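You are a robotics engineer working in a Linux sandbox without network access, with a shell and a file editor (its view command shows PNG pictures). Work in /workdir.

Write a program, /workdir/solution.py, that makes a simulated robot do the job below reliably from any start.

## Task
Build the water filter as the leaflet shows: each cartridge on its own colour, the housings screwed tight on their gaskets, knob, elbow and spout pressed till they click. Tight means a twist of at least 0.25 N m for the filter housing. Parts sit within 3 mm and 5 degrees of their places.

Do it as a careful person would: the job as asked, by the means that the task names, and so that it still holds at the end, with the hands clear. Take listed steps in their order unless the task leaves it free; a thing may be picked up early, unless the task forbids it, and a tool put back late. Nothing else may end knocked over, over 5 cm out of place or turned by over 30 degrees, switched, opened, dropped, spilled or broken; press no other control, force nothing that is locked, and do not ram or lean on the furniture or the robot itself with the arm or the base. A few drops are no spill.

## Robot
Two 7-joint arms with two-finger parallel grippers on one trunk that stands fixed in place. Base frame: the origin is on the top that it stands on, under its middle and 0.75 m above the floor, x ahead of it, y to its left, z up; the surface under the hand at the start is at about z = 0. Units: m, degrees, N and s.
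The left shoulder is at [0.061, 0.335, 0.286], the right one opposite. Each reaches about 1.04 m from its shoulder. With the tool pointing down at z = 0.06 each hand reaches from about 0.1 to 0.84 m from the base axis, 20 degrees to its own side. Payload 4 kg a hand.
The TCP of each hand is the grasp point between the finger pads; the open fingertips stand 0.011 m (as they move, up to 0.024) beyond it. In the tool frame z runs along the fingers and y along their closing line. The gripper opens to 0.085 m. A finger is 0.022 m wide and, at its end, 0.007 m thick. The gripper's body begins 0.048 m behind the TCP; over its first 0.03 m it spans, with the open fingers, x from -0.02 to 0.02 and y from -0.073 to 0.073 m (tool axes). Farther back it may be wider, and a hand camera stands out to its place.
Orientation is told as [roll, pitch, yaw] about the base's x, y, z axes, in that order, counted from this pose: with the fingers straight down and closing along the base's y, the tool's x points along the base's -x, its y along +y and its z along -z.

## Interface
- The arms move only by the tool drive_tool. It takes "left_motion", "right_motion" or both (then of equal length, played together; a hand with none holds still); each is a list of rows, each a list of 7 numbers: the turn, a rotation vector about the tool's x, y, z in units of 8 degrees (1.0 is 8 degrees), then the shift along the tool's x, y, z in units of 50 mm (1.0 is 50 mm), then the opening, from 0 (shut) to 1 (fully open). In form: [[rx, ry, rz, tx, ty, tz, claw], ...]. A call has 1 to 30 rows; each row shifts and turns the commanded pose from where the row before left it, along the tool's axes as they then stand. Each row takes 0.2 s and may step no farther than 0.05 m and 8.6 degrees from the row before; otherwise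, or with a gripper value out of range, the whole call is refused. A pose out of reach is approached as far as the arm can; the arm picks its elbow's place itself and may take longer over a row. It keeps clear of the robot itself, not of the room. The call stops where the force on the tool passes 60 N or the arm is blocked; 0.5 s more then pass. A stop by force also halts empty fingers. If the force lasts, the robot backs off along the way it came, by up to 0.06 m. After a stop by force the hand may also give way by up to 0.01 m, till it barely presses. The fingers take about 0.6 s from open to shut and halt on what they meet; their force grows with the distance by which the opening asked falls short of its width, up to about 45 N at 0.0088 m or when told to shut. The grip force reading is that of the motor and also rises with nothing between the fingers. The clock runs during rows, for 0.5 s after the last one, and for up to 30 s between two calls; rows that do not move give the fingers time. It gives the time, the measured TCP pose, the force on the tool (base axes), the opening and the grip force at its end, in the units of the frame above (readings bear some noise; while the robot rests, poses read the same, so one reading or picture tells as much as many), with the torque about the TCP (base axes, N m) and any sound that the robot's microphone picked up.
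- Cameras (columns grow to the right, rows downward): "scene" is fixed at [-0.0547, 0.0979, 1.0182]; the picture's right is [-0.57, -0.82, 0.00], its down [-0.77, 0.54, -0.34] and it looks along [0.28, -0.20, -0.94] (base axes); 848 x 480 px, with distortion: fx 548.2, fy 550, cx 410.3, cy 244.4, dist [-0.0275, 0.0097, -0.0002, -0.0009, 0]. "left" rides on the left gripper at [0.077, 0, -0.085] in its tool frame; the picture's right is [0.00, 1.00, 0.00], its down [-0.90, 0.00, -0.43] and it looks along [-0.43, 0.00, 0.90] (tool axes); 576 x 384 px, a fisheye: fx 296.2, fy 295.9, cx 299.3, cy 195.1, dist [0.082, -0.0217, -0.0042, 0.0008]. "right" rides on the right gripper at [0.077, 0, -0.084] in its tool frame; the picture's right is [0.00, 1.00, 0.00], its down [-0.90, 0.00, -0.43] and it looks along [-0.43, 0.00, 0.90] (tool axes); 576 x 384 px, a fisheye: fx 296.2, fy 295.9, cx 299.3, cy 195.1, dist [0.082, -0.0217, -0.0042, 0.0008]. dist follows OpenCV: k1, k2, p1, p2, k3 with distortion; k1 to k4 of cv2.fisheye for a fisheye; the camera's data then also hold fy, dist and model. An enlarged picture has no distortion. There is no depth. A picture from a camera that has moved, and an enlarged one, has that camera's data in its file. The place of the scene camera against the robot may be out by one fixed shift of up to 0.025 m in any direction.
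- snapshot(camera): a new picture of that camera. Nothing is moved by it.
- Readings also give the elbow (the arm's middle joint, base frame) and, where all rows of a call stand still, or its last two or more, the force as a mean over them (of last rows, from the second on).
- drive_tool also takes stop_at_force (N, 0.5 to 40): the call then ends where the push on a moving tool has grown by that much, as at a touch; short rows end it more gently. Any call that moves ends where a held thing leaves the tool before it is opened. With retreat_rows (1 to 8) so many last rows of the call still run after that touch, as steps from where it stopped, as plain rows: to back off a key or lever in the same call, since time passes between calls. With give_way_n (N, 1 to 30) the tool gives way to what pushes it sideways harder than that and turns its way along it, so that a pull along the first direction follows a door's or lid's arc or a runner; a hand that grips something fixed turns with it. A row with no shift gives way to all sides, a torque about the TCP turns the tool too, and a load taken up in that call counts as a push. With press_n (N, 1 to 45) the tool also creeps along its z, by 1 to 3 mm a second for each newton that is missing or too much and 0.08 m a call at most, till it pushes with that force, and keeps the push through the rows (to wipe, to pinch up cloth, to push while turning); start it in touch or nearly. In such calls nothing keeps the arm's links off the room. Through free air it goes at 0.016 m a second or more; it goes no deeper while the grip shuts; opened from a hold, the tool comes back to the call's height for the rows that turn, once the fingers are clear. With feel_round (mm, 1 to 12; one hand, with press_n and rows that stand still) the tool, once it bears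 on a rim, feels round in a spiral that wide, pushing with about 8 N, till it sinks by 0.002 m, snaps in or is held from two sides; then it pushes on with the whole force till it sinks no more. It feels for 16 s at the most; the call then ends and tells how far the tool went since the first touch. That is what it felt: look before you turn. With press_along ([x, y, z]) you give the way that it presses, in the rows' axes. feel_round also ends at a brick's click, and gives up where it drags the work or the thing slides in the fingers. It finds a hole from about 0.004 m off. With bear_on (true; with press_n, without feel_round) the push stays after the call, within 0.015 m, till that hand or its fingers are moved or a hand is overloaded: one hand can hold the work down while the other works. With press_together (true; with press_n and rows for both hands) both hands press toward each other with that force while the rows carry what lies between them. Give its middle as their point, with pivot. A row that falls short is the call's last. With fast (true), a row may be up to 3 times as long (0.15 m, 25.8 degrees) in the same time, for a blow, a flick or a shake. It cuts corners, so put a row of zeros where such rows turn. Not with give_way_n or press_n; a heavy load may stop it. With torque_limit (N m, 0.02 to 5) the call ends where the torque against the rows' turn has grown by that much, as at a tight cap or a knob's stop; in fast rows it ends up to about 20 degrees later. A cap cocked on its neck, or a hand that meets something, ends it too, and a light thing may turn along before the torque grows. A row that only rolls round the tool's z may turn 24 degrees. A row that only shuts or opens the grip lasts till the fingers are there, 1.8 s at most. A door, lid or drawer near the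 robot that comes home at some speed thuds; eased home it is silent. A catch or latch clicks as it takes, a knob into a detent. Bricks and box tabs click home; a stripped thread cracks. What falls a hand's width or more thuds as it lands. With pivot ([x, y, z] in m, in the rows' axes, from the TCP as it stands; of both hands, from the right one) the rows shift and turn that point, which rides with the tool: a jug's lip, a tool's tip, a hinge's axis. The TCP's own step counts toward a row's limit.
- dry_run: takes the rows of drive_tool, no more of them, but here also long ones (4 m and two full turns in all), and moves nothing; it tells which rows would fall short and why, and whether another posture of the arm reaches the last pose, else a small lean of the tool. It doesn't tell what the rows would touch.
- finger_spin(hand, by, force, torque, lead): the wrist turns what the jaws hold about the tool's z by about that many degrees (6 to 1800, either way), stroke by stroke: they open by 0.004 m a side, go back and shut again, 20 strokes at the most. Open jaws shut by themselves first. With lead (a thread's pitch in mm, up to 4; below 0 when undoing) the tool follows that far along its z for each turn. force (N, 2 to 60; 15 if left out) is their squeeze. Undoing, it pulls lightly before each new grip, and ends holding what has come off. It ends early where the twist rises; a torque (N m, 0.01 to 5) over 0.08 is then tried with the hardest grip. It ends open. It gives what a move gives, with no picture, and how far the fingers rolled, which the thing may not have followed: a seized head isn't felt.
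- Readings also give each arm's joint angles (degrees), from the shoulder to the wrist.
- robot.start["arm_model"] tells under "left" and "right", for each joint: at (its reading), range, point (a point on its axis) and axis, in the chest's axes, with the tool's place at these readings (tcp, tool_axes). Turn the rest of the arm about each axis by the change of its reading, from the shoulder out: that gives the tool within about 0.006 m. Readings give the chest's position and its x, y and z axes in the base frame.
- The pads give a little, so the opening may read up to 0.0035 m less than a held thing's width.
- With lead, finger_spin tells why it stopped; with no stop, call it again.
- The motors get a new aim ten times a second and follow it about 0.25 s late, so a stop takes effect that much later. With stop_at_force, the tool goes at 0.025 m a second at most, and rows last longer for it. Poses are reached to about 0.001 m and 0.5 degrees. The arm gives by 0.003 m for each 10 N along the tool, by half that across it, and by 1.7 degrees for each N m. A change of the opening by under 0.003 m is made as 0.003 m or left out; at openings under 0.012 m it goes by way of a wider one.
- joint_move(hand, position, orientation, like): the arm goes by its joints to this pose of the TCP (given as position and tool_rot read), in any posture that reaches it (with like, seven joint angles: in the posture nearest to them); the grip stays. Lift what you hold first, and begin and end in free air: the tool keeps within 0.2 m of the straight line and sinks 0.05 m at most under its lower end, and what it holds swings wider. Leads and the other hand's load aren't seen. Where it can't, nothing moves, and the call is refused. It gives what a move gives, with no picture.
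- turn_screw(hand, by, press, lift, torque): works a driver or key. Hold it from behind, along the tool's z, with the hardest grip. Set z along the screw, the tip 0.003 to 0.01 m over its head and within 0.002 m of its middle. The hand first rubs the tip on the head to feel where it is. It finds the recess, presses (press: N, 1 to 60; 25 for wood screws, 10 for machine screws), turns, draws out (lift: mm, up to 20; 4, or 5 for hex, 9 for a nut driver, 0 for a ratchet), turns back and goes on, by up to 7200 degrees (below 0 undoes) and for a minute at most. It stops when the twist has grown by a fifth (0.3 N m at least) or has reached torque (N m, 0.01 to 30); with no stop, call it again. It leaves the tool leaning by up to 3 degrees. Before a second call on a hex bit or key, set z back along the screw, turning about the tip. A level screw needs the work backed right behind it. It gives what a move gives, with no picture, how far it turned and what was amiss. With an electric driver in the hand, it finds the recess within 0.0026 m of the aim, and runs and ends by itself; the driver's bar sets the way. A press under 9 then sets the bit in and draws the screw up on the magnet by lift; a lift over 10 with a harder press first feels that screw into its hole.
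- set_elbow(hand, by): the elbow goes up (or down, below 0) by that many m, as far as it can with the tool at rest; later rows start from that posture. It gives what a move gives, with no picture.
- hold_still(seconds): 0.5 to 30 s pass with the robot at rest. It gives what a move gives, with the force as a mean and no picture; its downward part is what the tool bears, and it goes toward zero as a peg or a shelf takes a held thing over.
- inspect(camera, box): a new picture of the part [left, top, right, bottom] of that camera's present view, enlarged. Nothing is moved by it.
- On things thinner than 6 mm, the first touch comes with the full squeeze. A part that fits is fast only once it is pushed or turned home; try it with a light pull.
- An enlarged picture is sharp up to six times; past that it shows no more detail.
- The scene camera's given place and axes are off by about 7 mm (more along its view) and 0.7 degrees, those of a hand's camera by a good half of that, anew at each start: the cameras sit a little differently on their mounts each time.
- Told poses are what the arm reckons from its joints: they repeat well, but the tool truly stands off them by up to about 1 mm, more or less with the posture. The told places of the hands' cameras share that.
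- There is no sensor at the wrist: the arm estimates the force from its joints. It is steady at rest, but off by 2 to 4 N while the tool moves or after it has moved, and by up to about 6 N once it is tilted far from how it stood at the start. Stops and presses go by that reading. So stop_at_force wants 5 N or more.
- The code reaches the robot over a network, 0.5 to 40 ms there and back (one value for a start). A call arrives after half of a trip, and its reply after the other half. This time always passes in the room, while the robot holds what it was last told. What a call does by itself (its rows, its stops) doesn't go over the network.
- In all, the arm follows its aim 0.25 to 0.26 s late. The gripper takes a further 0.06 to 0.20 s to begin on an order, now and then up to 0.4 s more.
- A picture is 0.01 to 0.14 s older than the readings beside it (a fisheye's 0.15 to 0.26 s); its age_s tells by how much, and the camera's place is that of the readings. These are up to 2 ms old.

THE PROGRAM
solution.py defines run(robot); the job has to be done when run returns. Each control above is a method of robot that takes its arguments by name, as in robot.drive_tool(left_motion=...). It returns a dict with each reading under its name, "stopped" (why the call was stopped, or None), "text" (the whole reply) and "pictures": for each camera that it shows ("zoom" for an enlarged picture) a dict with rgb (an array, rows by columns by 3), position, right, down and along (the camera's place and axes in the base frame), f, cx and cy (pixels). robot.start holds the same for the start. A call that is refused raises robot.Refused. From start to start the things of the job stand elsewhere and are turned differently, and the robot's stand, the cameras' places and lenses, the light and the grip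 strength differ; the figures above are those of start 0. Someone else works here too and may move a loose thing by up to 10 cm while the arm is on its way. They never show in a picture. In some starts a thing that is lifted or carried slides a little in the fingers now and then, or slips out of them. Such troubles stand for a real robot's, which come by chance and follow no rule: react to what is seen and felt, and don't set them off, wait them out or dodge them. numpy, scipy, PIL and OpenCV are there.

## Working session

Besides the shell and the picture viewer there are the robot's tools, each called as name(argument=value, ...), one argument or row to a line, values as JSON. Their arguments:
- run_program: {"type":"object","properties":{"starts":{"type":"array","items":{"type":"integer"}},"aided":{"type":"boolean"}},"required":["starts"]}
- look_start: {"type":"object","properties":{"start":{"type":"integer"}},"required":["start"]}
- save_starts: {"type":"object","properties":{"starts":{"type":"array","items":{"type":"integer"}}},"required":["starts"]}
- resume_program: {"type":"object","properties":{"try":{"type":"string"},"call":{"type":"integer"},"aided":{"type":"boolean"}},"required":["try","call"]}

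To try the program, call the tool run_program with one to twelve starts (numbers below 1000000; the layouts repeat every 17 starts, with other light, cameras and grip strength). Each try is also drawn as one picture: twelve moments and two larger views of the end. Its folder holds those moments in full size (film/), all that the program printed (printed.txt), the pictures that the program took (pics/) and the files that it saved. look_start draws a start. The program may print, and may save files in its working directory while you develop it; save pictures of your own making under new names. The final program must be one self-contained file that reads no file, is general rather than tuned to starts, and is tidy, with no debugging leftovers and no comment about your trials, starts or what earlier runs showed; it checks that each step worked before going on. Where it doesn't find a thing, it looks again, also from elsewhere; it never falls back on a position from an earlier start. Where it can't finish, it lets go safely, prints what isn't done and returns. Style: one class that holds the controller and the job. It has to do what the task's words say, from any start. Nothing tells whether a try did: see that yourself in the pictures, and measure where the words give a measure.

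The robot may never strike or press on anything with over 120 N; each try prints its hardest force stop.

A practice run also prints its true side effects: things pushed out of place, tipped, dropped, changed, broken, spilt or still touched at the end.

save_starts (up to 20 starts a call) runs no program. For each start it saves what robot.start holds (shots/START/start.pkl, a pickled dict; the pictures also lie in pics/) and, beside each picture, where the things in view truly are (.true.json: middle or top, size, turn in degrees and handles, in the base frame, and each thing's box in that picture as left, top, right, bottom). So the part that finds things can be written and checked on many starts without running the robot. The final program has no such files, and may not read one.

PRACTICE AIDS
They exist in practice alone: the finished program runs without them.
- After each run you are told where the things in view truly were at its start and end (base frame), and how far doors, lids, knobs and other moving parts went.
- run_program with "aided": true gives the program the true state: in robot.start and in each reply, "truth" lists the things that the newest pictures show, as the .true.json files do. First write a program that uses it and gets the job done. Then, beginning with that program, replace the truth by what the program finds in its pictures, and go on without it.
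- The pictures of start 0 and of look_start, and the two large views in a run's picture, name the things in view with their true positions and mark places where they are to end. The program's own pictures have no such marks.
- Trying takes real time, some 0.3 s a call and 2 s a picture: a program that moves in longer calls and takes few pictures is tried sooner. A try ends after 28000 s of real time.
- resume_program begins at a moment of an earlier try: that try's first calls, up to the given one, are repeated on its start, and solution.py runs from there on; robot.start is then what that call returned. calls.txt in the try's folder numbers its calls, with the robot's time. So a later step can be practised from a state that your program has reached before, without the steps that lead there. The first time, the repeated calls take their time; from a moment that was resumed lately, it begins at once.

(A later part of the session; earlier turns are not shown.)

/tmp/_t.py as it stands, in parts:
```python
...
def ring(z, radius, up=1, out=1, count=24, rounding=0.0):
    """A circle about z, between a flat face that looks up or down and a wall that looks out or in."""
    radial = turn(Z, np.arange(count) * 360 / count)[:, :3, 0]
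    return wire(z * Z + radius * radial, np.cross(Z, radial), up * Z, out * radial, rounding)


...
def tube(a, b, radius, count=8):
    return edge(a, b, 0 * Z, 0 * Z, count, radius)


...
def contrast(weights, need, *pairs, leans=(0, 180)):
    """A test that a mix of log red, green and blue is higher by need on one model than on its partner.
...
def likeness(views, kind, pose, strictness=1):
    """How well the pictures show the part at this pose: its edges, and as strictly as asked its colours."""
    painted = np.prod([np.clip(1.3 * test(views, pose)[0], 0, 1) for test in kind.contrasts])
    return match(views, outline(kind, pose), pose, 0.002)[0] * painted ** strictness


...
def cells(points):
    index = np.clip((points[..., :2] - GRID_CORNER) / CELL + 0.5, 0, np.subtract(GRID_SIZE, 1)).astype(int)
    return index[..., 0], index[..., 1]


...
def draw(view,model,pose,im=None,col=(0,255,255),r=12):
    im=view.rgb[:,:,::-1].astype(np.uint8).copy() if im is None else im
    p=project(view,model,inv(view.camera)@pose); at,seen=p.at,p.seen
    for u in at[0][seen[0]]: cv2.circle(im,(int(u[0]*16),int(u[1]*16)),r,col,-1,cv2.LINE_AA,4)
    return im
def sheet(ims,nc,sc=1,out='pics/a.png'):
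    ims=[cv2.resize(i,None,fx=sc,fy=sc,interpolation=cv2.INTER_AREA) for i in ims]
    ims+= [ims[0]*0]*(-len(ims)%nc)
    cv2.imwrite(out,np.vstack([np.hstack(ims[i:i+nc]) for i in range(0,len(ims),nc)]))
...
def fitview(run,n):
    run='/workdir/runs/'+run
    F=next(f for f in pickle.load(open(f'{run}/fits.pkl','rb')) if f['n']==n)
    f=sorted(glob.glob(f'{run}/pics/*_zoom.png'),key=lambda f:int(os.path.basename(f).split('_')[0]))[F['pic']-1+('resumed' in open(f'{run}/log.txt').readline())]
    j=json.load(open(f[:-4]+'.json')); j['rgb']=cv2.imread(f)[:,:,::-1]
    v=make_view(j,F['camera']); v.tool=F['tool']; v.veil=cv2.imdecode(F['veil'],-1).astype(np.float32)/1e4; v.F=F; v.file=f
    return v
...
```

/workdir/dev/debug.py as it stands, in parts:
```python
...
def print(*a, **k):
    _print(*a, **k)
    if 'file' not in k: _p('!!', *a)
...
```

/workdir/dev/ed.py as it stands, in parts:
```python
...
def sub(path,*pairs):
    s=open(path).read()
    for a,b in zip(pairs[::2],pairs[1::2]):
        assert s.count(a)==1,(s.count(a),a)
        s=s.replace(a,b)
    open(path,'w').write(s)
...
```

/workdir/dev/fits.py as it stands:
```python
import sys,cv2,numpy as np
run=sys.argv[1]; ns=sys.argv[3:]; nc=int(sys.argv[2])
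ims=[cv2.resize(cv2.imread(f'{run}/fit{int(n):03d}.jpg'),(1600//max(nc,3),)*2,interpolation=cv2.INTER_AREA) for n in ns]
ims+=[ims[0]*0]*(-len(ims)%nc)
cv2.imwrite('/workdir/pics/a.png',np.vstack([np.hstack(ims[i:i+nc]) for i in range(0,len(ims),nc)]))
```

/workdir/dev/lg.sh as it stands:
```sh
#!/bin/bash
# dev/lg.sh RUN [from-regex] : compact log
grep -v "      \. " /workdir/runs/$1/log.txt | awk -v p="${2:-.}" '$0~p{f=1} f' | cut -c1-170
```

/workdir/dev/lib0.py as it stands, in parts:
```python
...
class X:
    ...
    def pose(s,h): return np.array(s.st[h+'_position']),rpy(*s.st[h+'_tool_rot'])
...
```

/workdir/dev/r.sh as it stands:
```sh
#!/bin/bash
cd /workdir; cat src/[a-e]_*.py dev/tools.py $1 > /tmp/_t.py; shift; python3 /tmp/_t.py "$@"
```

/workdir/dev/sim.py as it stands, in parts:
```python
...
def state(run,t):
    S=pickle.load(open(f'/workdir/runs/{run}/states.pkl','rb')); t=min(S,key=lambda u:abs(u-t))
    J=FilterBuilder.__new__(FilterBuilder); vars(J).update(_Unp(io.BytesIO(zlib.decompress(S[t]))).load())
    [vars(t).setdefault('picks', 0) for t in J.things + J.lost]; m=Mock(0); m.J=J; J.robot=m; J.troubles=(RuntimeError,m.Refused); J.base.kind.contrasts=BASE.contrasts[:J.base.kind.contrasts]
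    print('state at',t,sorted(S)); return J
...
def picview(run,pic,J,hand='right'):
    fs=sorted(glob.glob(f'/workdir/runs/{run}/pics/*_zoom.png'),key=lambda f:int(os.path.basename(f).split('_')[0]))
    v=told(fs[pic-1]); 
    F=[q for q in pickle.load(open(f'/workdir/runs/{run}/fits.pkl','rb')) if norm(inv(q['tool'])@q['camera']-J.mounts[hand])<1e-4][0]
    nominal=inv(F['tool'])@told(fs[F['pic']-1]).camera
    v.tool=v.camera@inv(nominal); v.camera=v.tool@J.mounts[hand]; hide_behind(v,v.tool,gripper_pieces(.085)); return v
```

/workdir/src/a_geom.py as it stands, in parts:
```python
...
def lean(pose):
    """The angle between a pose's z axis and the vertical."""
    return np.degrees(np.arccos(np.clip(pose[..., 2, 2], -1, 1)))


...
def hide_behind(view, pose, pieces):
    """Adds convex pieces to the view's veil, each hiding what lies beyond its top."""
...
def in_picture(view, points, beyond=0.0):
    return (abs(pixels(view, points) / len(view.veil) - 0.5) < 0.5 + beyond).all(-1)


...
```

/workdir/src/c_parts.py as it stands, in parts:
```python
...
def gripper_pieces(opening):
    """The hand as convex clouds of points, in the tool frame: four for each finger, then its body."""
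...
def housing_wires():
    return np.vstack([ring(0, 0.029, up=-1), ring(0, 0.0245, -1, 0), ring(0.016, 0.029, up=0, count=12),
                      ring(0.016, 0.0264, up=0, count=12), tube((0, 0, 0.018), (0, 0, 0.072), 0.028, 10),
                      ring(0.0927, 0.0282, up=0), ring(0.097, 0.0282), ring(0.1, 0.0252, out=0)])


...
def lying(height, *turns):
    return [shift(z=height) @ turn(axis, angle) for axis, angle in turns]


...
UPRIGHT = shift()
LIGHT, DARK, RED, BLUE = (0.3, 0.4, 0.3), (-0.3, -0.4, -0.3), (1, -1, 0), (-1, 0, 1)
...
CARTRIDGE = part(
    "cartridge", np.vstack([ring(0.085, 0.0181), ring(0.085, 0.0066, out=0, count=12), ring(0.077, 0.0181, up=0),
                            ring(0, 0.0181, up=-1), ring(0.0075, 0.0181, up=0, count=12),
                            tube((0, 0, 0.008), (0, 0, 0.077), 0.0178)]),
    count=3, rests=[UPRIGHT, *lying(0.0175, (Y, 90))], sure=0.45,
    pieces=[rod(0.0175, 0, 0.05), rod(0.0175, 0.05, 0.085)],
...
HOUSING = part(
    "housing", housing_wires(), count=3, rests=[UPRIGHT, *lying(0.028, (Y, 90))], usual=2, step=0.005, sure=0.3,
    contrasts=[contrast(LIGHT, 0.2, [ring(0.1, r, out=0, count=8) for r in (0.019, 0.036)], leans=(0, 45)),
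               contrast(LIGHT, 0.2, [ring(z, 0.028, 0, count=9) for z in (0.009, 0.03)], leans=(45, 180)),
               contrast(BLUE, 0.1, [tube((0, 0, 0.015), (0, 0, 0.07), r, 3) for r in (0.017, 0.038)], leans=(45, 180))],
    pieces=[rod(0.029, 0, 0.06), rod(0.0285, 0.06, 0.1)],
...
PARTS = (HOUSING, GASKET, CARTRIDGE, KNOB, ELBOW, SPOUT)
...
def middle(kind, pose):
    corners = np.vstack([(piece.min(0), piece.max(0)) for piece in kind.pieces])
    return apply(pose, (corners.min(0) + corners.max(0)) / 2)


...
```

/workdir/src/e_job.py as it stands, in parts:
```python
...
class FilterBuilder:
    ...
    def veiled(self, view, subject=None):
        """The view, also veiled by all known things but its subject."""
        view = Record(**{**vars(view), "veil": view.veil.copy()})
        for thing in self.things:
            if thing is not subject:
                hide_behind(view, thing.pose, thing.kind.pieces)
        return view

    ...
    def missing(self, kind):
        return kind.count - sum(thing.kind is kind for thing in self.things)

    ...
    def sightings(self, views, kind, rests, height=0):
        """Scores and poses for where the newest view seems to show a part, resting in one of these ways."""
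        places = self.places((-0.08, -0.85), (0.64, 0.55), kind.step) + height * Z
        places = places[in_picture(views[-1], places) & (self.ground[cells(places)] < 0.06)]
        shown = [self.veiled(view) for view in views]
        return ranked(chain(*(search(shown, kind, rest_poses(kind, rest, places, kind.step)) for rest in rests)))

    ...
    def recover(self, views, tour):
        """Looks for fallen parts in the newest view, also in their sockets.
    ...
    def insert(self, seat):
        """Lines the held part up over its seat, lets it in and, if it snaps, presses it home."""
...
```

View /workdir/pics/a.png

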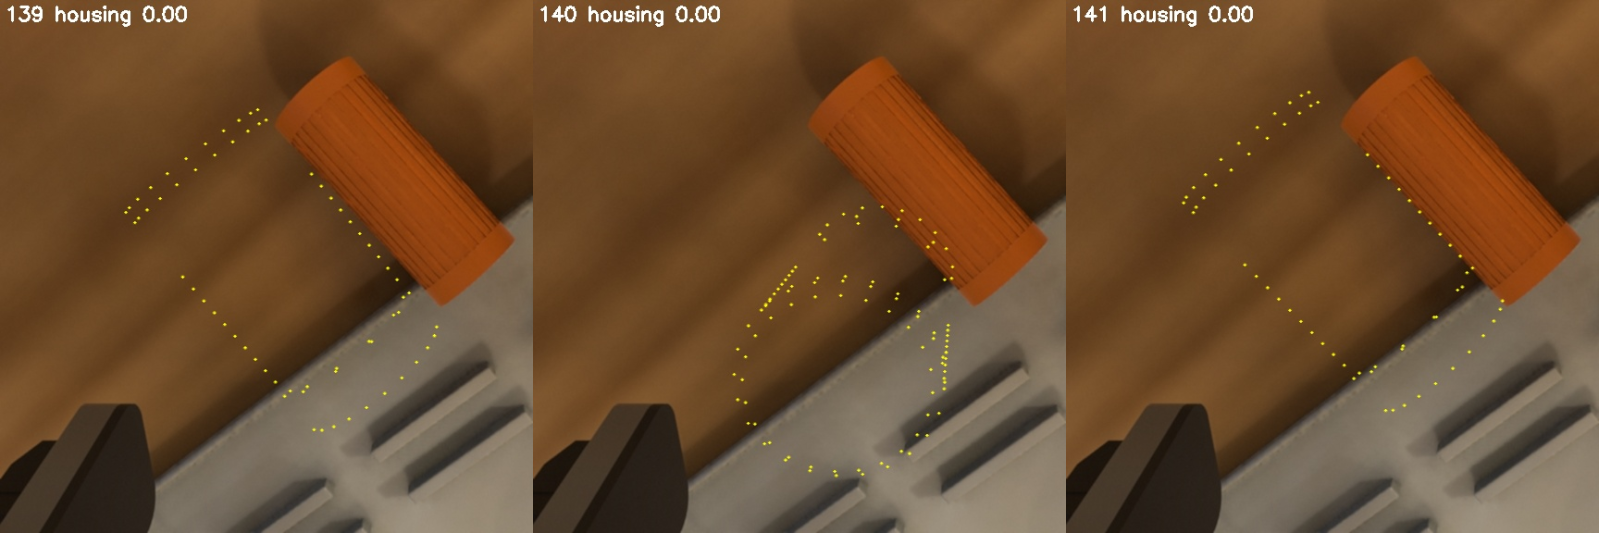

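```bash
cd /workdir; python3 dev/fits.py runs/040_start103 2 138 157; grep -n "housing" runs/040_start103/*.txt | grep -v "^runs/040_start103/log" | cut -c1-220 | head; ls runs/040_start103
```

```text
runs/040_start103/printed.txt:5:housing: it slipped out of the fingers
runs/040_start103/printed.txt:6:housing: it slipped out of the fingers
runs/040_start103/printed.txt:7:housing: not found: housing
calls.txt
film
film.png
fit001.jpg
fit002.jpg
fit003.jpg
fit004.jpg
fit005.jpg
fit006.jpg
fit007.jpg
fit008.jpg
fit009.jpg
fit010.jpg
fit011.jpg
fit012.jpg
fit013.jpg
fit014.jpg
fit015.jpg
fit016.jpg
fit017.jpg
fit018.jpg
fit019.jpg
fit020.jpg
fit021.jpg
fit022.jpg
fit023.jpg
fit024.jpg
fit025.jpg
fit026.jpg
fit027.jpg
fit028.jpg
fit029.jpg
fit030.jpg
fit031.jpg
fit032.jpg
fit033.jpg
fit034.jpg
fit035.jpg
fit036.jpg
fit037.jpg
fit038.jpg
fit039.jpg
fit040.jpg
fit041.jpg
fit042.jpg
fit043.jpg
fit044.jpg
fit045.jpg
fit046.jpg
fit047.jpg
fit048.jpg
fit049.jpg
fit050.jpg
fit051.jpg
fit052.jpg
fit053.jpg
fit054.jpg
fit055.jpg
fit056.jpg
fit057.jpg
fit058.jpg
fit059.jpg
fit060.jpg
fit061.jpg
fit062.jpg
fit063.jpg
fit064.jpg
fit065.jpg
fit066.jpg
fit067.jpg
fit068.jpg
fit069.jpg
fit070.jpg
fit071.jpg
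fit072.jpg
fit073.jpg
fit074.jpg
fit075.jpg
fit076.jpg
fit077.jpg
fit078.jpg
fit079.jpg
fit080.jpg
fit081.jpg
fit082.jpg
fit083.jpg
fit084.jpg
fit085.jpg
fit086.jpg
fit087.jpg
fit088.jpg
fit089.jpg
fit090.jpg
fit091.jpg
fit092.jpg
fit093.jpg
fit094.jpg
fit095.jpg
fit096.jpg
fit097.jpg
fit098.jpg
fit099.jpg
fit100.jpg
fit101.jpg
fit102.jpg
fit103.jpg
fit104.jpg
fit105.jpg
fit106.jpg
fit107.jpg
fit108.jpg
fit109.jpg
fit110.jpg
fit111.jpg
fit112.jpg
fit113.jpg
fit114.jpg
fit115.jpg
fit116.jpg
fit117.jpg
fit118.jpg
fit119.jpg
fit120.jpg
fit121.jpg
fit122.jpg
fit123.jpg
fit124.jpg
fit125.jpg
fit126.jpg
fit127.jpg
fit128.jpg
fit129.jpg
fit130.jpg
fit131.jpg
fit132.jpg
fit133.jpg
fit134.jpg
fit135.jpg
fit136.jpg
fit137.jpg
fit138.jpg
fit139.jpg
fit140.jpg
fit141.jpg
fit142.jpg
fit143.jpg
fit144.jpg
fit145.jpg
fit146.jpg
fit147.jpg
fit148.jpg
fit149.jpg
fit150.jpg
fit151.jpg
fit152.jpg
fit153.jpg
fit154.jpg
fit155.jpg
fit156.jpg
fit157.jpg
fit158.jpg
fit159.jpg
fit160.jpg
fit161.jpg
fit162.jpg
fits.pkl
log.txt
pics
printed.txt
solution.py
states.pkl
```

View /workdir/pics/a.png

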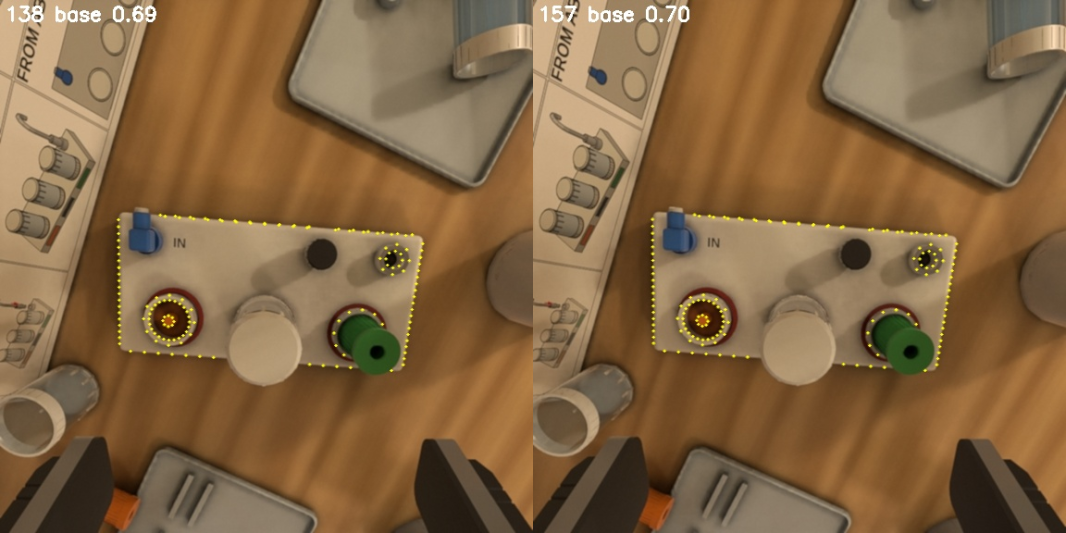

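```bash
cd /workdir; python3 - <<'P'
import sys; sys.path.insert(0,'/workdir/dev')
from ed import *
sub('src/c_parts.py',
'''    "housing", housing_wires(), count=3, rests=[UPRIGHT, *lying(0.028, (Y, 90))], usual=2, step=0.005, sure=0.3,
''','''    "housing", housing_wires(), count=3, rests=[UPRIGHT, *lying(0.028, (Y, 90)), *lying(0.1, (Y, 180))], usual=2,
    step=0.005, sure=0.3,
''',
'''for z in (0.009, 0.03)], leans=(45, 180)),
               contrast(BLUE, 0.1, [tube((0, 0, 0.015), (0, 0, 0.07), r, 3) for r in (0.017, 0.038)], leans=(45, 180))],''',
'''for z in (0.009, 0.03)], leans=(45, 135)),
               contrast(BLUE, 0.1, [tube((0, 0, 0.015), (0, 0, 0.07), r, 3) for r in (0.017, 0.038)], leans=(45, 135)),
               contrast(LIGHT, 0.2, [ring(0, r, -1, 0, 8) for r in (0.0268, 0.036)], leans=(135, 180))],''')
P
cat > /tmp/a1.py <<'P'
def trial(run,t,n,kind,tours=(0,)):
    J=state(run,t); v=fitview(run,n); v.veil[:]=9; v.veil[:3]=v.veil[-3:]=0; v.veil[:,:3]=v.veil[:,-3:]=0; hide_behind(v,v.tool,gripper_pieces(.085))
    print(run,n,'missing',[k.name for k in PARTS if J.missing(k)], 'lost',len(J.lost))
    ims=[]
    for tour in tours:
        got=[]
        def locate(t,view,s): got.append((t.pose,likeness([J.veiled(view,t)],t.kind,t.pose,s),likeness([J.veiled(view,t)],t.kind,t.pose,0))); J.things=[o for o in J.things if o is not t]
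        J.locate=locate; t0=time.process_time(); J.recover([v],tour); im=None
        print(' tour',tour,'%.1fs'%(time.process_time()-t0),[('%.2f/%.2f'%(s,e),middle(kind,p).round(3).tolist(),int(lean(p))) for p,s,e in got])
        im=v.rgb[:,:,::-1].astype(np.uint8).copy()
        for i,(p,s,e) in enumerate(got[:2]): draw(v,kind.wires,p,im,[(0,255,255),(255,0,255)][i])
        ims.append(im)
    return ims
ims=[]
ims+=trial('040_start103',2063.7,157,HOUSING)
ims+=trial('040_start107',489,60,CARTRIDGE)+trial('040_start107',489,61,CARTRIDGE)
ims+=trial('040_start103',511,67,CARTRIDGE)+trial('040_start103',511,68,CARTRIDGE)
ims+=trial('040_start97',874,97,HOUSING,(0,1,2))
sheet(ims,4,.75)
P
cat dev/sim.py /tmp/a1.py > /tmp/a1x.py; dev/r.sh /tmp/a1x.py 2>&1 | grep -v "^state at" | cut -c1-260
```

```text
040_start103 157 missing ['housing', 'cartridge'] lost 16
 tour 0 8.6s [('0.52/0.52', [0.372, 0.02, 0.021], 91)]
040_start107 60 missing ['cartridge'] lost 2
 tour 0 5.0s [('0.65/0.65', [0.178, 0.245, 0.021], 80), ('0.61/0.61', [0.178, 0.244, 0.022], 99)]
040_start107 61 missing ['cartridge'] lost 2
 tour 0 4.9s [('0.63/0.63', [0.177, 0.245, 0.02], 80), ('0.61/0.61', [0.178, 0.245, 0.021], 99)]
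040_start103 67 missing ['cartridge'] lost 6
 tour 0 4.7s [('0.57/0.57', [0.375, 0.07, 0.023], 98), ('0.48/0.48', [0.189, 0.25, 0.021], 89)]
040_start103 68 missing ['cartridge'] lost 6
 tour 0 4.2s [('0.66/0.66', [0.375, 0.071, 0.022], 98)]
040_start97 97 missing ['housing'] lost 3
 tour 0 4.6s []
 tour 1 3.5s []
 tour 2 3.5s [('0.34/0.41', [0.285, -0.174, 0.082], 92)]
```

View /workdir/pics/a.png

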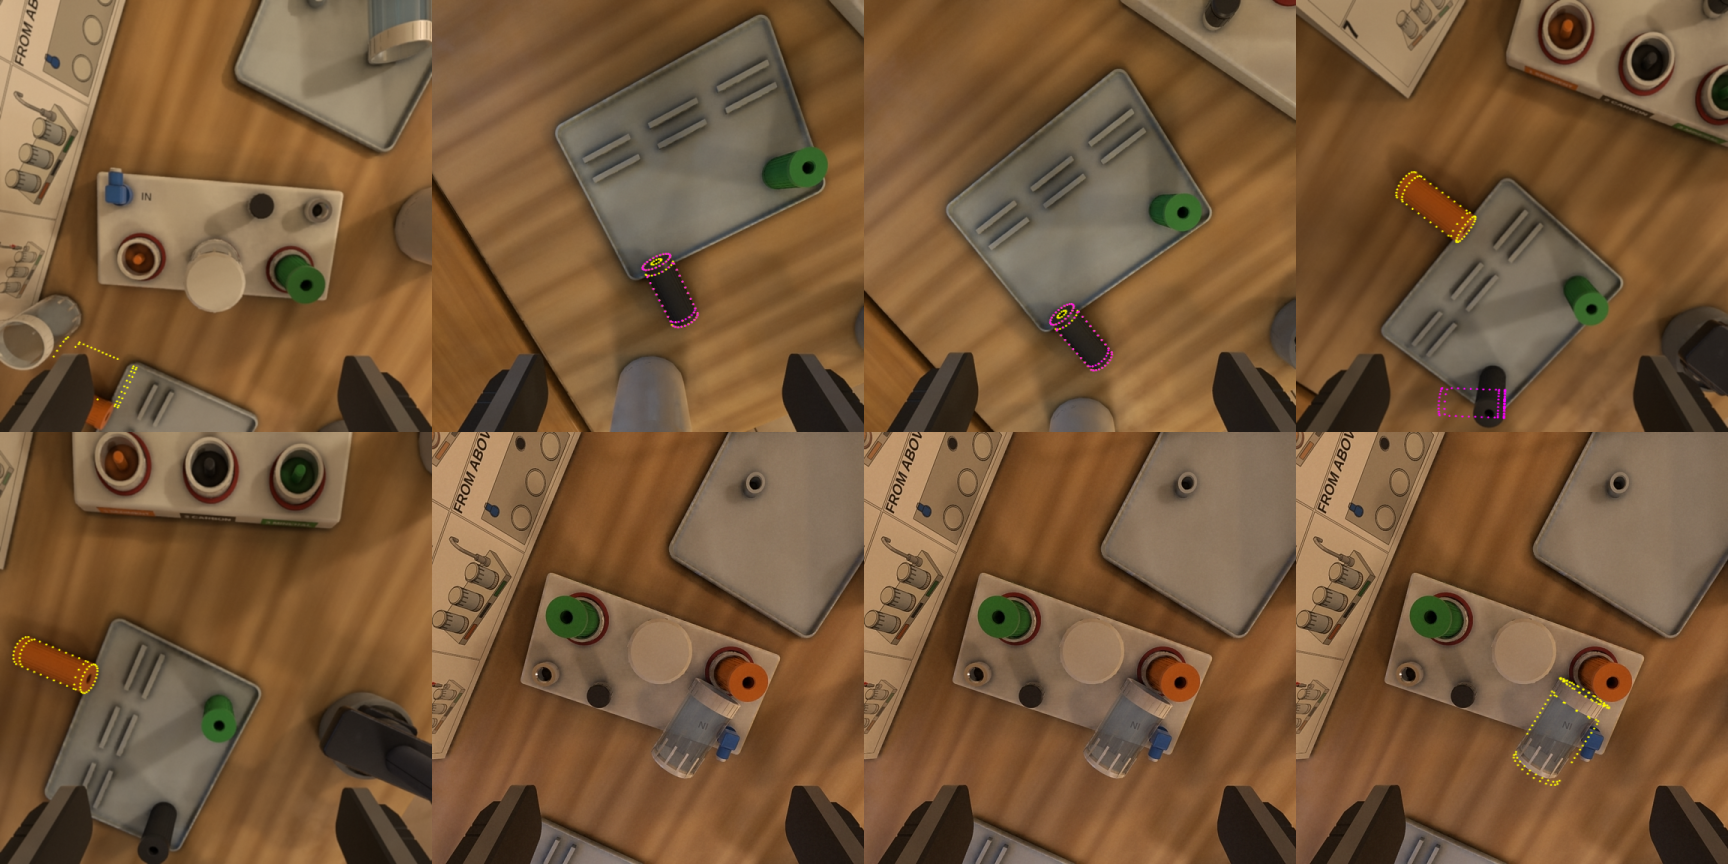

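```bash
cd /workdir; cat > /tmp/a1.py <<'P'
run='040_start103'; J=state(run,2063.7); ims=[]; K=HOUSING
print(J.base.pose[:3,3])
for pic in (136,137,138,139,140,141,142):
    try: v=picview(run,pic,J,'left')
    except Exception as e: print(e); continue
    p=np.array([0.45,-0.05,0.05]); 
    if not in_picture(v,p): continue
    found=J.sightings([v],K,K.rests[2:]); im=v.rgb[:,:,::-1].astype(np.uint8).copy()
    print(pic,[('%.2f/%.2f'%(s,likeness([J.veiled(v)],K,q,0)),middle(K,q).round(3).tolist(),int(lean(q)),'g%.2f'%J.ground[cells(middle(K,q))]) for s,q in found[:3]])
    if found: draw(v,K.wires,found[0][1],im)
    ims.append(im)
v=fitview(run,157); v.veil[:]=9; hide_behind(v,v.tool,gripper_pieces(.085)); found=J.sightings([v],K,K.rests[2:]); print([('%.2f/%.2f'%(s,likeness([J.veiled(v)],K,q,0)),middle(K,q).round(3).tolist(),int(lean(q)),'g%.2f'%J.ground[cells(middle(K,q))]) for s,q in found[:3]])
ims.append(draw(v,K.wires,found[0][1]))
sheet(ims,3,1)
P
cat dev/sim.py /tmp/a1.py > /tmp/a1x.py; dev/r.sh /tmp/a1x.py 2>&1 | grep -v "^state at" | cut -c1-260
```

```text
[ 0.2963 -0.2076 -0.0004]
136 [('0.52/0.52', [0.442, -0.031, 0.053], 179, 'g-1.00'), ('0.23/0.26', [0.286, -0.181, 0.077], 179, 'g-1.00'), ('0.07/0.15', [0.491, -0.245, 0.054], 179, 'g0.03')]
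137 [('0.56/0.56', [0.441, -0.031, 0.052], 179, 'g-1.00'), ('0.24/0.28', [0.287, -0.182, 0.079], 179, 'g-1.00'), ('0.12/0.14', [0.247, -0.251, 0.079], 179, 'g-1.00')]
140 [('0.10/0.26', [0.44, -0.03, 0.052], 179, 'g-1.00'), ('0.05/0.08', [0.289, 0.055, 0.053], 179, 'g-1.00'), ('0.05/0.09', [0.291, 0.101, 0.052], 179, 'g-1.00')]
142 [('0.47/0.48', [0.443, -0.026, 0.051], 179, 'g-1.00'), ('0.08/0.12', [0.5, -0.027, 0.052], 179, 'g0.04'), ('0.04/0.08', [0.506, -0.054, 0.054], 179, 'g0.05')]
[('0.22/0.24', [0.287, -0.181, 0.078], 179, 'g-1.00'), ('0.21/0.41', [0.441, -0.032, 0.053], 179, 'g-1.00'), ('0.10/0.12', [0.342, -0.22, 0.081], 179, 'g-1.00')]
```

View /workdir/pics/a.png

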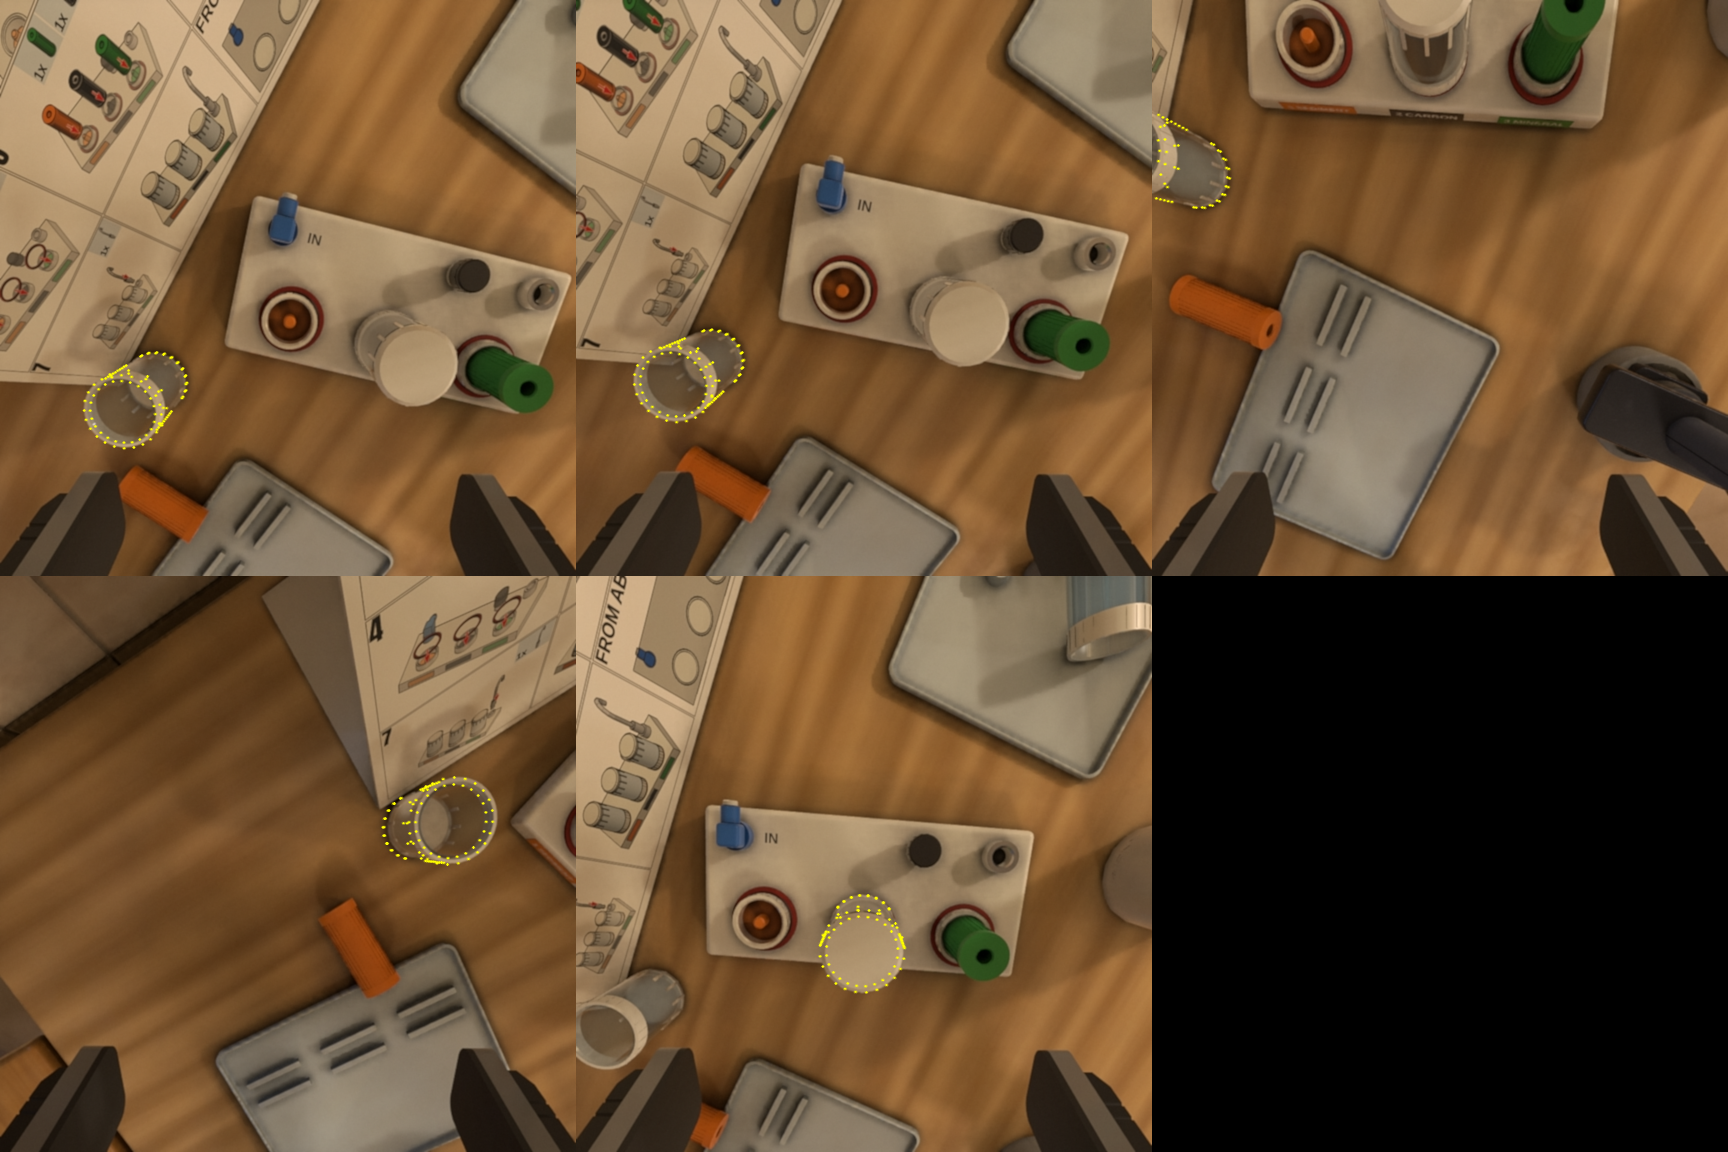

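```bash
cd /workdir; sed -i 's/ring(0, r, -1, 0, 8) for r in (0.0268, 0.036)/ring(0, r, -1, 0, 8) for r in (0.0268, 0.018)/' src/c_parts.py; dev/r.sh /tmp/a1x.py 2>&1 | grep -v "^state at" | cut -c1-200; dev/lg.sh 040_start100 "INSTALL gasket" | head -48; grep -h -B1 -A4 "strip_down" runs/03[4-9]*/log.txt runs/040*/log.txt -A25 | grep "examine\|strip_down" | cut -c1-90 | awk '/strip_down/{printf "\n"} /examine/{printf "%s %s %s lean %s; ", $5,$6,$7,$11}' | head -50
```

```text
[ 0.2963 -0.2076 -0.0004]
136 [('0.52/0.52', [0.442, -0.031, 0.053], 179, 'g-1.00'), ('0.09/0.10', [0.46, -0.083, 0.053], 179, 'g-1.00'), ('0.09/0.17', [0.369, -0.151, 0.08], 179, 'g-1.00')]
137 [('0.56/0.56', [0.441, -0.031, 0.052], 179, 'g-1.00'), ('0.09/0.12', [0.423, -0.201, 0.078], 179, 'g-1.00'), ('0.07/0.10', [0.361, -0.151, 0.079], 179, 'g-1.00')]
140 [('0.03/0.07', [0.399, -0.079, 0.053], 179, 'g-1.00'), ('0.03/0.06', [0.305, 0.099, 0.054], 179, 'g-1.00'), ('0.02/0.05', [0.34, -0.141, 0.079], 179, 'g-1.00')]
142 [('0.36/0.48', [0.443, -0.026, 0.051], 179, 'g-1.00'), ('0.04/0.06', [0.455, -0.08, 0.053], 179, 'g-1.00'), ('0.04/0.08', [0.435, -0.045, 0.053], 179, 'g-1.00')]
[('0.40/0.40', [0.441, -0.032, 0.053], 179, 'g-1.00'), ('0.12/0.17', [0.363, -0.174, 0.079], 179, 'g-1.00'), ('0.10/0.14', [0.219, -0.221, 0.079], 179, 'g-1.00')]
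 225.8 INSTALL gasket
 225.8   plan gasket right cost 1.2 tilt 0 w 0.006 [0.2382 0.1297 0.0114] lean 0 
 233.9    follow gasket #19 0.66 True d (0.2 -0.7 0.9|-0.4 -0.0 -0.0)
 237.2    follow gasket #20 0.67 True d (0.0 0.2 0.2|-0.0 0.3 -0.0)
 242.8   insert
 244.1 ** DROP gasket [0.2378 0.1294 0.0975]
 245.6    forget gasket [0.2378 0.1296 0.0975]
 246.9 !! gasket: it slipped out of the fingers
 246.9   find_base
 263.1    follow base #21 0.76 True d (0.4 0.6 0.0|0.0 0.0 -0.2)
 268.0    follow tray #22 0.60 True d (0.0 -0.1 0.2|0.0 0.0 0.1)
 268.0   found gasket [0.238  0.1269 0.0113] lean 0 0.72  pic 28
 275.8    locate #24 0.71 True [0.2377 0.1271 0.0133] lean 0 d (-0.3 0.2 1.9|0.2 -0.1 8.9)
 275.8   plan gasket right cost 1.0 tilt 0 w 0.006 [0.2377 0.1271 0.0133] lean 0 
 294.3    follow gasket #25 0.65 True d (0.5 -0.9 -0.7|-0.6 -0.1 -0.0)
 299.7    follow gasket #26 0.65 True d (-0.3 -0.0 -0.2|0.1 0.1 -0.0)
 305.8   insert
 315.2    load #27 0.48 True d (-5.4 -0.2 -1.2|2.5 -8.9 0.0)
 315.2    follow base #28 0.68 True d (-0.6 -0.8 0.1|0.0 0.0 0.1)
 321.8    load #29 0.48 True d (-0.5 -0.2 0.4|-1.0 -0.2 -0.3)
 321.8    follow base #30 0.59 True d (-0.0 0.5 -0.1|0.0 -0.0 -0.0)
 331.4    follow base #31 0.55 True d (0.1 0.0 -0.0|0.0 -0.0 0.0)
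 331.4    examine #32 0.65 (-0.5 1.1 38.9|-17.7 -3.7 -0.4) lean 18.1 False
 331.4   strip_down
 347.3    follow base #33 0.64 True d (-0.2 0.1 -0.1|-0.1 -0.0 -0.0)
 347.3    examine #34 0.62 (-0.0 0.9 39.3|-17.6 -3.3 0.9) lean 18.0 False
 360.6    press low
 362.9    follow base #35 0.66 True d (-0.1 -0.2 -0.1|-0.0 -0.0 -0.1)
 362.9    examine #36 0.64 (-0.1 2.7 40.1|-21.7 -4.1 1.1) lean 22.1 False
 362.9 !! gasket: the gasket doesn't sit right
 362.9   find_base
 378.2    follow base #37 0.76 True d (0.8 0.7 0.1|0.0 0.0 -0.1)
 378.2   strip_down
 392.8    follow base #38 0.60 True d (-0.8 -0.7 -0.1|-0.0 -0.0 0.2)
 392.8    examine #39 0.64 (-0.1 2.9 40.0|-21.7 -4.3 0.0) lean 22.1 False
 401.1    press low
 403.4    follow base #40 0.58 True d (-0.1 -0.1 -0.1|-0.0 0.0 -0.0)
 403.4    examine #41 0.67 (-0.1 2.9 40.1|-21.6 -4.1 0.7) lean 22.0 False
 403.4 !! gasket: the gasket doesn't sit right
 403.4   find_base
 418.5    follow base #42 0.74 True d (1.0 0.8 0.1|0.0 0.0 -0.1)
 418.5   strip_down
 432.2    follow base #43 0.60 True d (-0.9 -0.6 -0.0|-0.0 -0.0 0.1)
 432.2    examine #44 0.64 (-0.1 2.9 40.2|-21.7 -4.1 0.7) lean 22.1 False
 439.5    press low
 441.8    follow base #45 0.58 True d (0.1 -0.2 -0.1|-0.0 0.0 0.0)
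 441.8    examine #46 0.63 (-0.1 3.0 40.1|-22.1 -4.5 -0.4) lean 22.5 False
 441.8 !! gasket: the gasket doesn't sit right

(0.5 0.2 34.4|0.2 lean 0.3; (0.6 0.1 34.2|-0.0 lean 0.1; 
(0.5 0.1 34.3|0.3 lean 0.4; (0.6 0.1 34.1|-0.0 lean 0.1; 
(0.6 0.1 34.2|0.3 lean 0.4; (0.6 0.2 29.5|-0.1 lean 0.4; (-1.2 0.2 36.6|0.6 lean 4.3; 
(-1.0 0.3 36.7|1.2 lean 4.0; (-1.2 0.1 29.4|0.3 lean 0.4; (0.4 0.3 37.5|1.1 lean 2.8; 
(0.3 0.2 37.7|1.0 lean 3.1; (0.2 0.2 29.3|-0.7 lean 0.7; (0.6 1.1 36.3|6.3 lean 6.5; 
(-0.1 1.3 36.5|7.0 lean 7.2; (0.3 1.3 30.5|0.1 lean 0.3; (-0.5 1.1 38.9|-17.7 lean 18.1; 
(-0.0 0.9 39.3|-17.6 lean 18.0; (-0.1 2.7 40.1|-21.7 lean 22.1; 
(-0.1 2.9 40.0|-21.7 lean 22.1; (-0.1 2.9 40.1|-21.6 lean 22.0; 
(-0.1 2.9 40.2|-21.7 lean 22.1; (-0.1 3.0 40.1|-22.1 lean 22.5; (-1.3 -1.5 37.9|-14.9 lean 15.3; 
(-1.1 -1.2 40.3|-7.1 lean 7.3; (-0.2 -0.9 31.3|-0.5 lean 0.5; (1.2 -0.9 40.4|0.2 lean 8.0; 
(1.3 -0.7 40.7|-0.0 lean 8.1; (1.5 -0.1 31.1|-0.1 lean 0.1; (0.5 -0.1 42.8|2.0 lean 3.4; 
(0.4 -0.0 43.4|2.8 lean 5.6; (0.2 0.4 29.2|-0.8 lean 0.9; (-0.7 -0.6 42.3|-4.6 lean 5.0; 
(-0.5 -0.8 43.1|-4.8 lean 5.3; (-0.5 -0.8 30.3|0.2 lean 0.3; (0.2 -0.7 37.0|-13.9 lean 15.7; 
(0.1 -0.2 38.0|-13.6 lean 16.0; (0.6 -1.0 30.1|-0.2 lean 0.3; 
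```

```bash
cd /workdir; dev/lg.sh 040_start100 "^ 441.8 !!" | head -40; awk '$1>=347 && $1<=361' runs/040_start100/log.txt | cut -c1-130; python3 dev/fits.py runs/040_start100 3 32 34 36
```

```text
 441.8 !! gasket: the gasket doesn't sit right
 441.8   find_base
 457.0    follow base #47 0.74 True d (1.0 0.6 0.1|0.0 0.0 -0.0)
 457.0   plan gasket left cost 9.7 tilt 22 w 0.006 [ 0.3269 -0.2663  0.0407] lean 22 
 465.0    follow gasket #48 0.52 True d (1.8 1.0 0.7|0.3 -0.5 -0.0)
 470.7 !! gasket: the left hand met something
 470.7   find_base
 478.6    follow base #49 0.75 True d (-0.5 0.1 0.1|0.0 0.0 -0.1)
 478.6   plan gasket left cost 6.3 tilt 23 w 0.006 [ 0.3287 -0.2653  0.0414] lean 23 
 489.5    follow gasket #50 0.53 True d (1.0 0.7 -0.8|-3.5 1.4 -0.0)
 496.8    follow gasket #51 0.60 True d (0.5 -0.1 -0.3|-0.6 0.0 -0.0)
 499.8 !! gasket: the left hand falls short
 499.8   find_base
 510.8    follow base #52 0.75 True d (0.3 -0.2 0.1|0.0 0.0 0.0)
 510.8   plan gasket left cost 4.5 tilt 19 w 0.006 [ 0.3302 -0.2647  0.0403] lean 19 
 523.5    follow gasket #53 0.53 True d (-0.2 0.2 -0.2|0.1 0.2 0.0)
 527.1    follow gasket #54 0.57 True d (0.2 -0.1 0.0|-0.1 -0.6 -0.0)
 534.2   insert
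 541.9    load #55 0.00 False d (0.0 0.0 0.0|-0.0 -0.0 -0.0)
 541.9 !! gasket: the gasket doesn't show in the hand
 541.9   find_base
 557.5    follow base #56 0.71 True d (0.4 -1.0 0.0|-0.0 -0.0 0.1)
 557.5   insert
 573.2    load #57 0.00 False d (0.0 0.0 0.0|-0.0 -0.0 -0.0)
 573.2 !! gasket: the gasket doesn't show in the hand
 573.2   find_base
 588.3    follow base #58 0.74 True d (-0.4 0.2 0.0|0.0 -0.0 -0.0)
 588.3   insert
 604.0    load #59 0.00 False d (0.0 0.0 0.0|-0.0 -0.0 -0.0)
 604.0 !! gasket: the gasket doesn't show in the hand
 604.0   set_down
 612.5    load #60 0.00 False d (0.0 0.0 0.0|-0.0 -0.0 -0.0)
 621.4   find_base
 632.8    follow base #61 0.75 True d (-0.4 1.0 0.0|0.0 0.0 -0.1)
 632.8   plan gasket left cost 3.5 tilt 19 w 0.006 [ 0.3297 -0.2653  0.0433] lean 19 
 645.3    follow gasket #62 0.51 True d (-0.1 1.5 -2.4|-4.3 -0.1 -0.1)
 651.1    follow gasket #63 0.59 True d (0.3 -0.3 -0.6|-0.4 -0.3 -0.0)
 654.2 !! gasket: the left hand falls short
 654.2   find_base
 666.8    follow base #64 0.75 True d (0.2 -0.2 0.0|0.0 0.0 0.1)
 347.3    follow base #33 0.64 True d (-0.2 0.1 -0.1|-0.1 -0.0 -0.0)
 347.3    examine #34 0.62 (-0.0 0.9 39.3|-17.6 -3.3 0.9) lean 18.0 False
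 349.5       . d r 1 [329.1, -265.2, 72.4] F [-1.5, 1.2, -0.3] T -0.06 w 0.0509 q [2, -66] 
 350.2       . d r 1 [329.2, -264.8, 73.5] F [-1.3, 1.5, -0.4] T -0.03 w 0.0509 q [2, -66] 
 350.2       . settled (0.0 -0.2 -0.3|0.0 -0.2 0.1)
 352.4       . d r 21 [329.5, -264.7, 68.8] F [-1.4, 1.9, 1.6] T -0.09 w 0.0509 q [2, -66] 7 row 8 (right hand): touch
 353.3       . d r 2 [329.7, -264.6, 67.9] F [0.0, 2.3, 2.7] T -0.03 w 0.0511 q [2, -66] 
 354.2       . d r 2 [329.9, -264.4, 65.7] F [0.3, 2.2, 2.6] T 0.01 w 0.0511 q [2, -66] 
 355.1       . d r 2 [330.3, -264.7, 63.9] F [0.8, 2.4, 2.4] T -0.11 w 0.0511 q [2, -66] 
 356.0       . d r 2 [330.0, -264.6, 62.4] F [1.1, 2.1, 1.8] T -0.09 w 0.0511 q [2, -66] 
 357.0       . d r 2 [329.9, -264.6, 60.8] F [1.1, 3.1, 0.9] T -0.06 w 0.0511 q [2, -66] 
 357.9       . d r 2 [330.2, -264.9, 59.0] F [0.2, 2.7, 0.9] T -0.09 w 0.0511 q [2, -66] 
 358.8       . d r 2 [329.7, -264.3, 56.5] F [0.3, 2.8, 1.0] T -0.12 w 0.0511 q [2, -66] 
 359.7       . d r 2 [329.8, -264.4, 55.4] F [0.4, 2.8, 1.9] T -0.09 w 0.0511 q [2, -66] 
 360.6       . d r 2 [329.9, -264.4, 53.5] F [0.6, 3.6, 1.5] T -0.08 w 0.0511 q [2, -66] 
 360.6    press low
```

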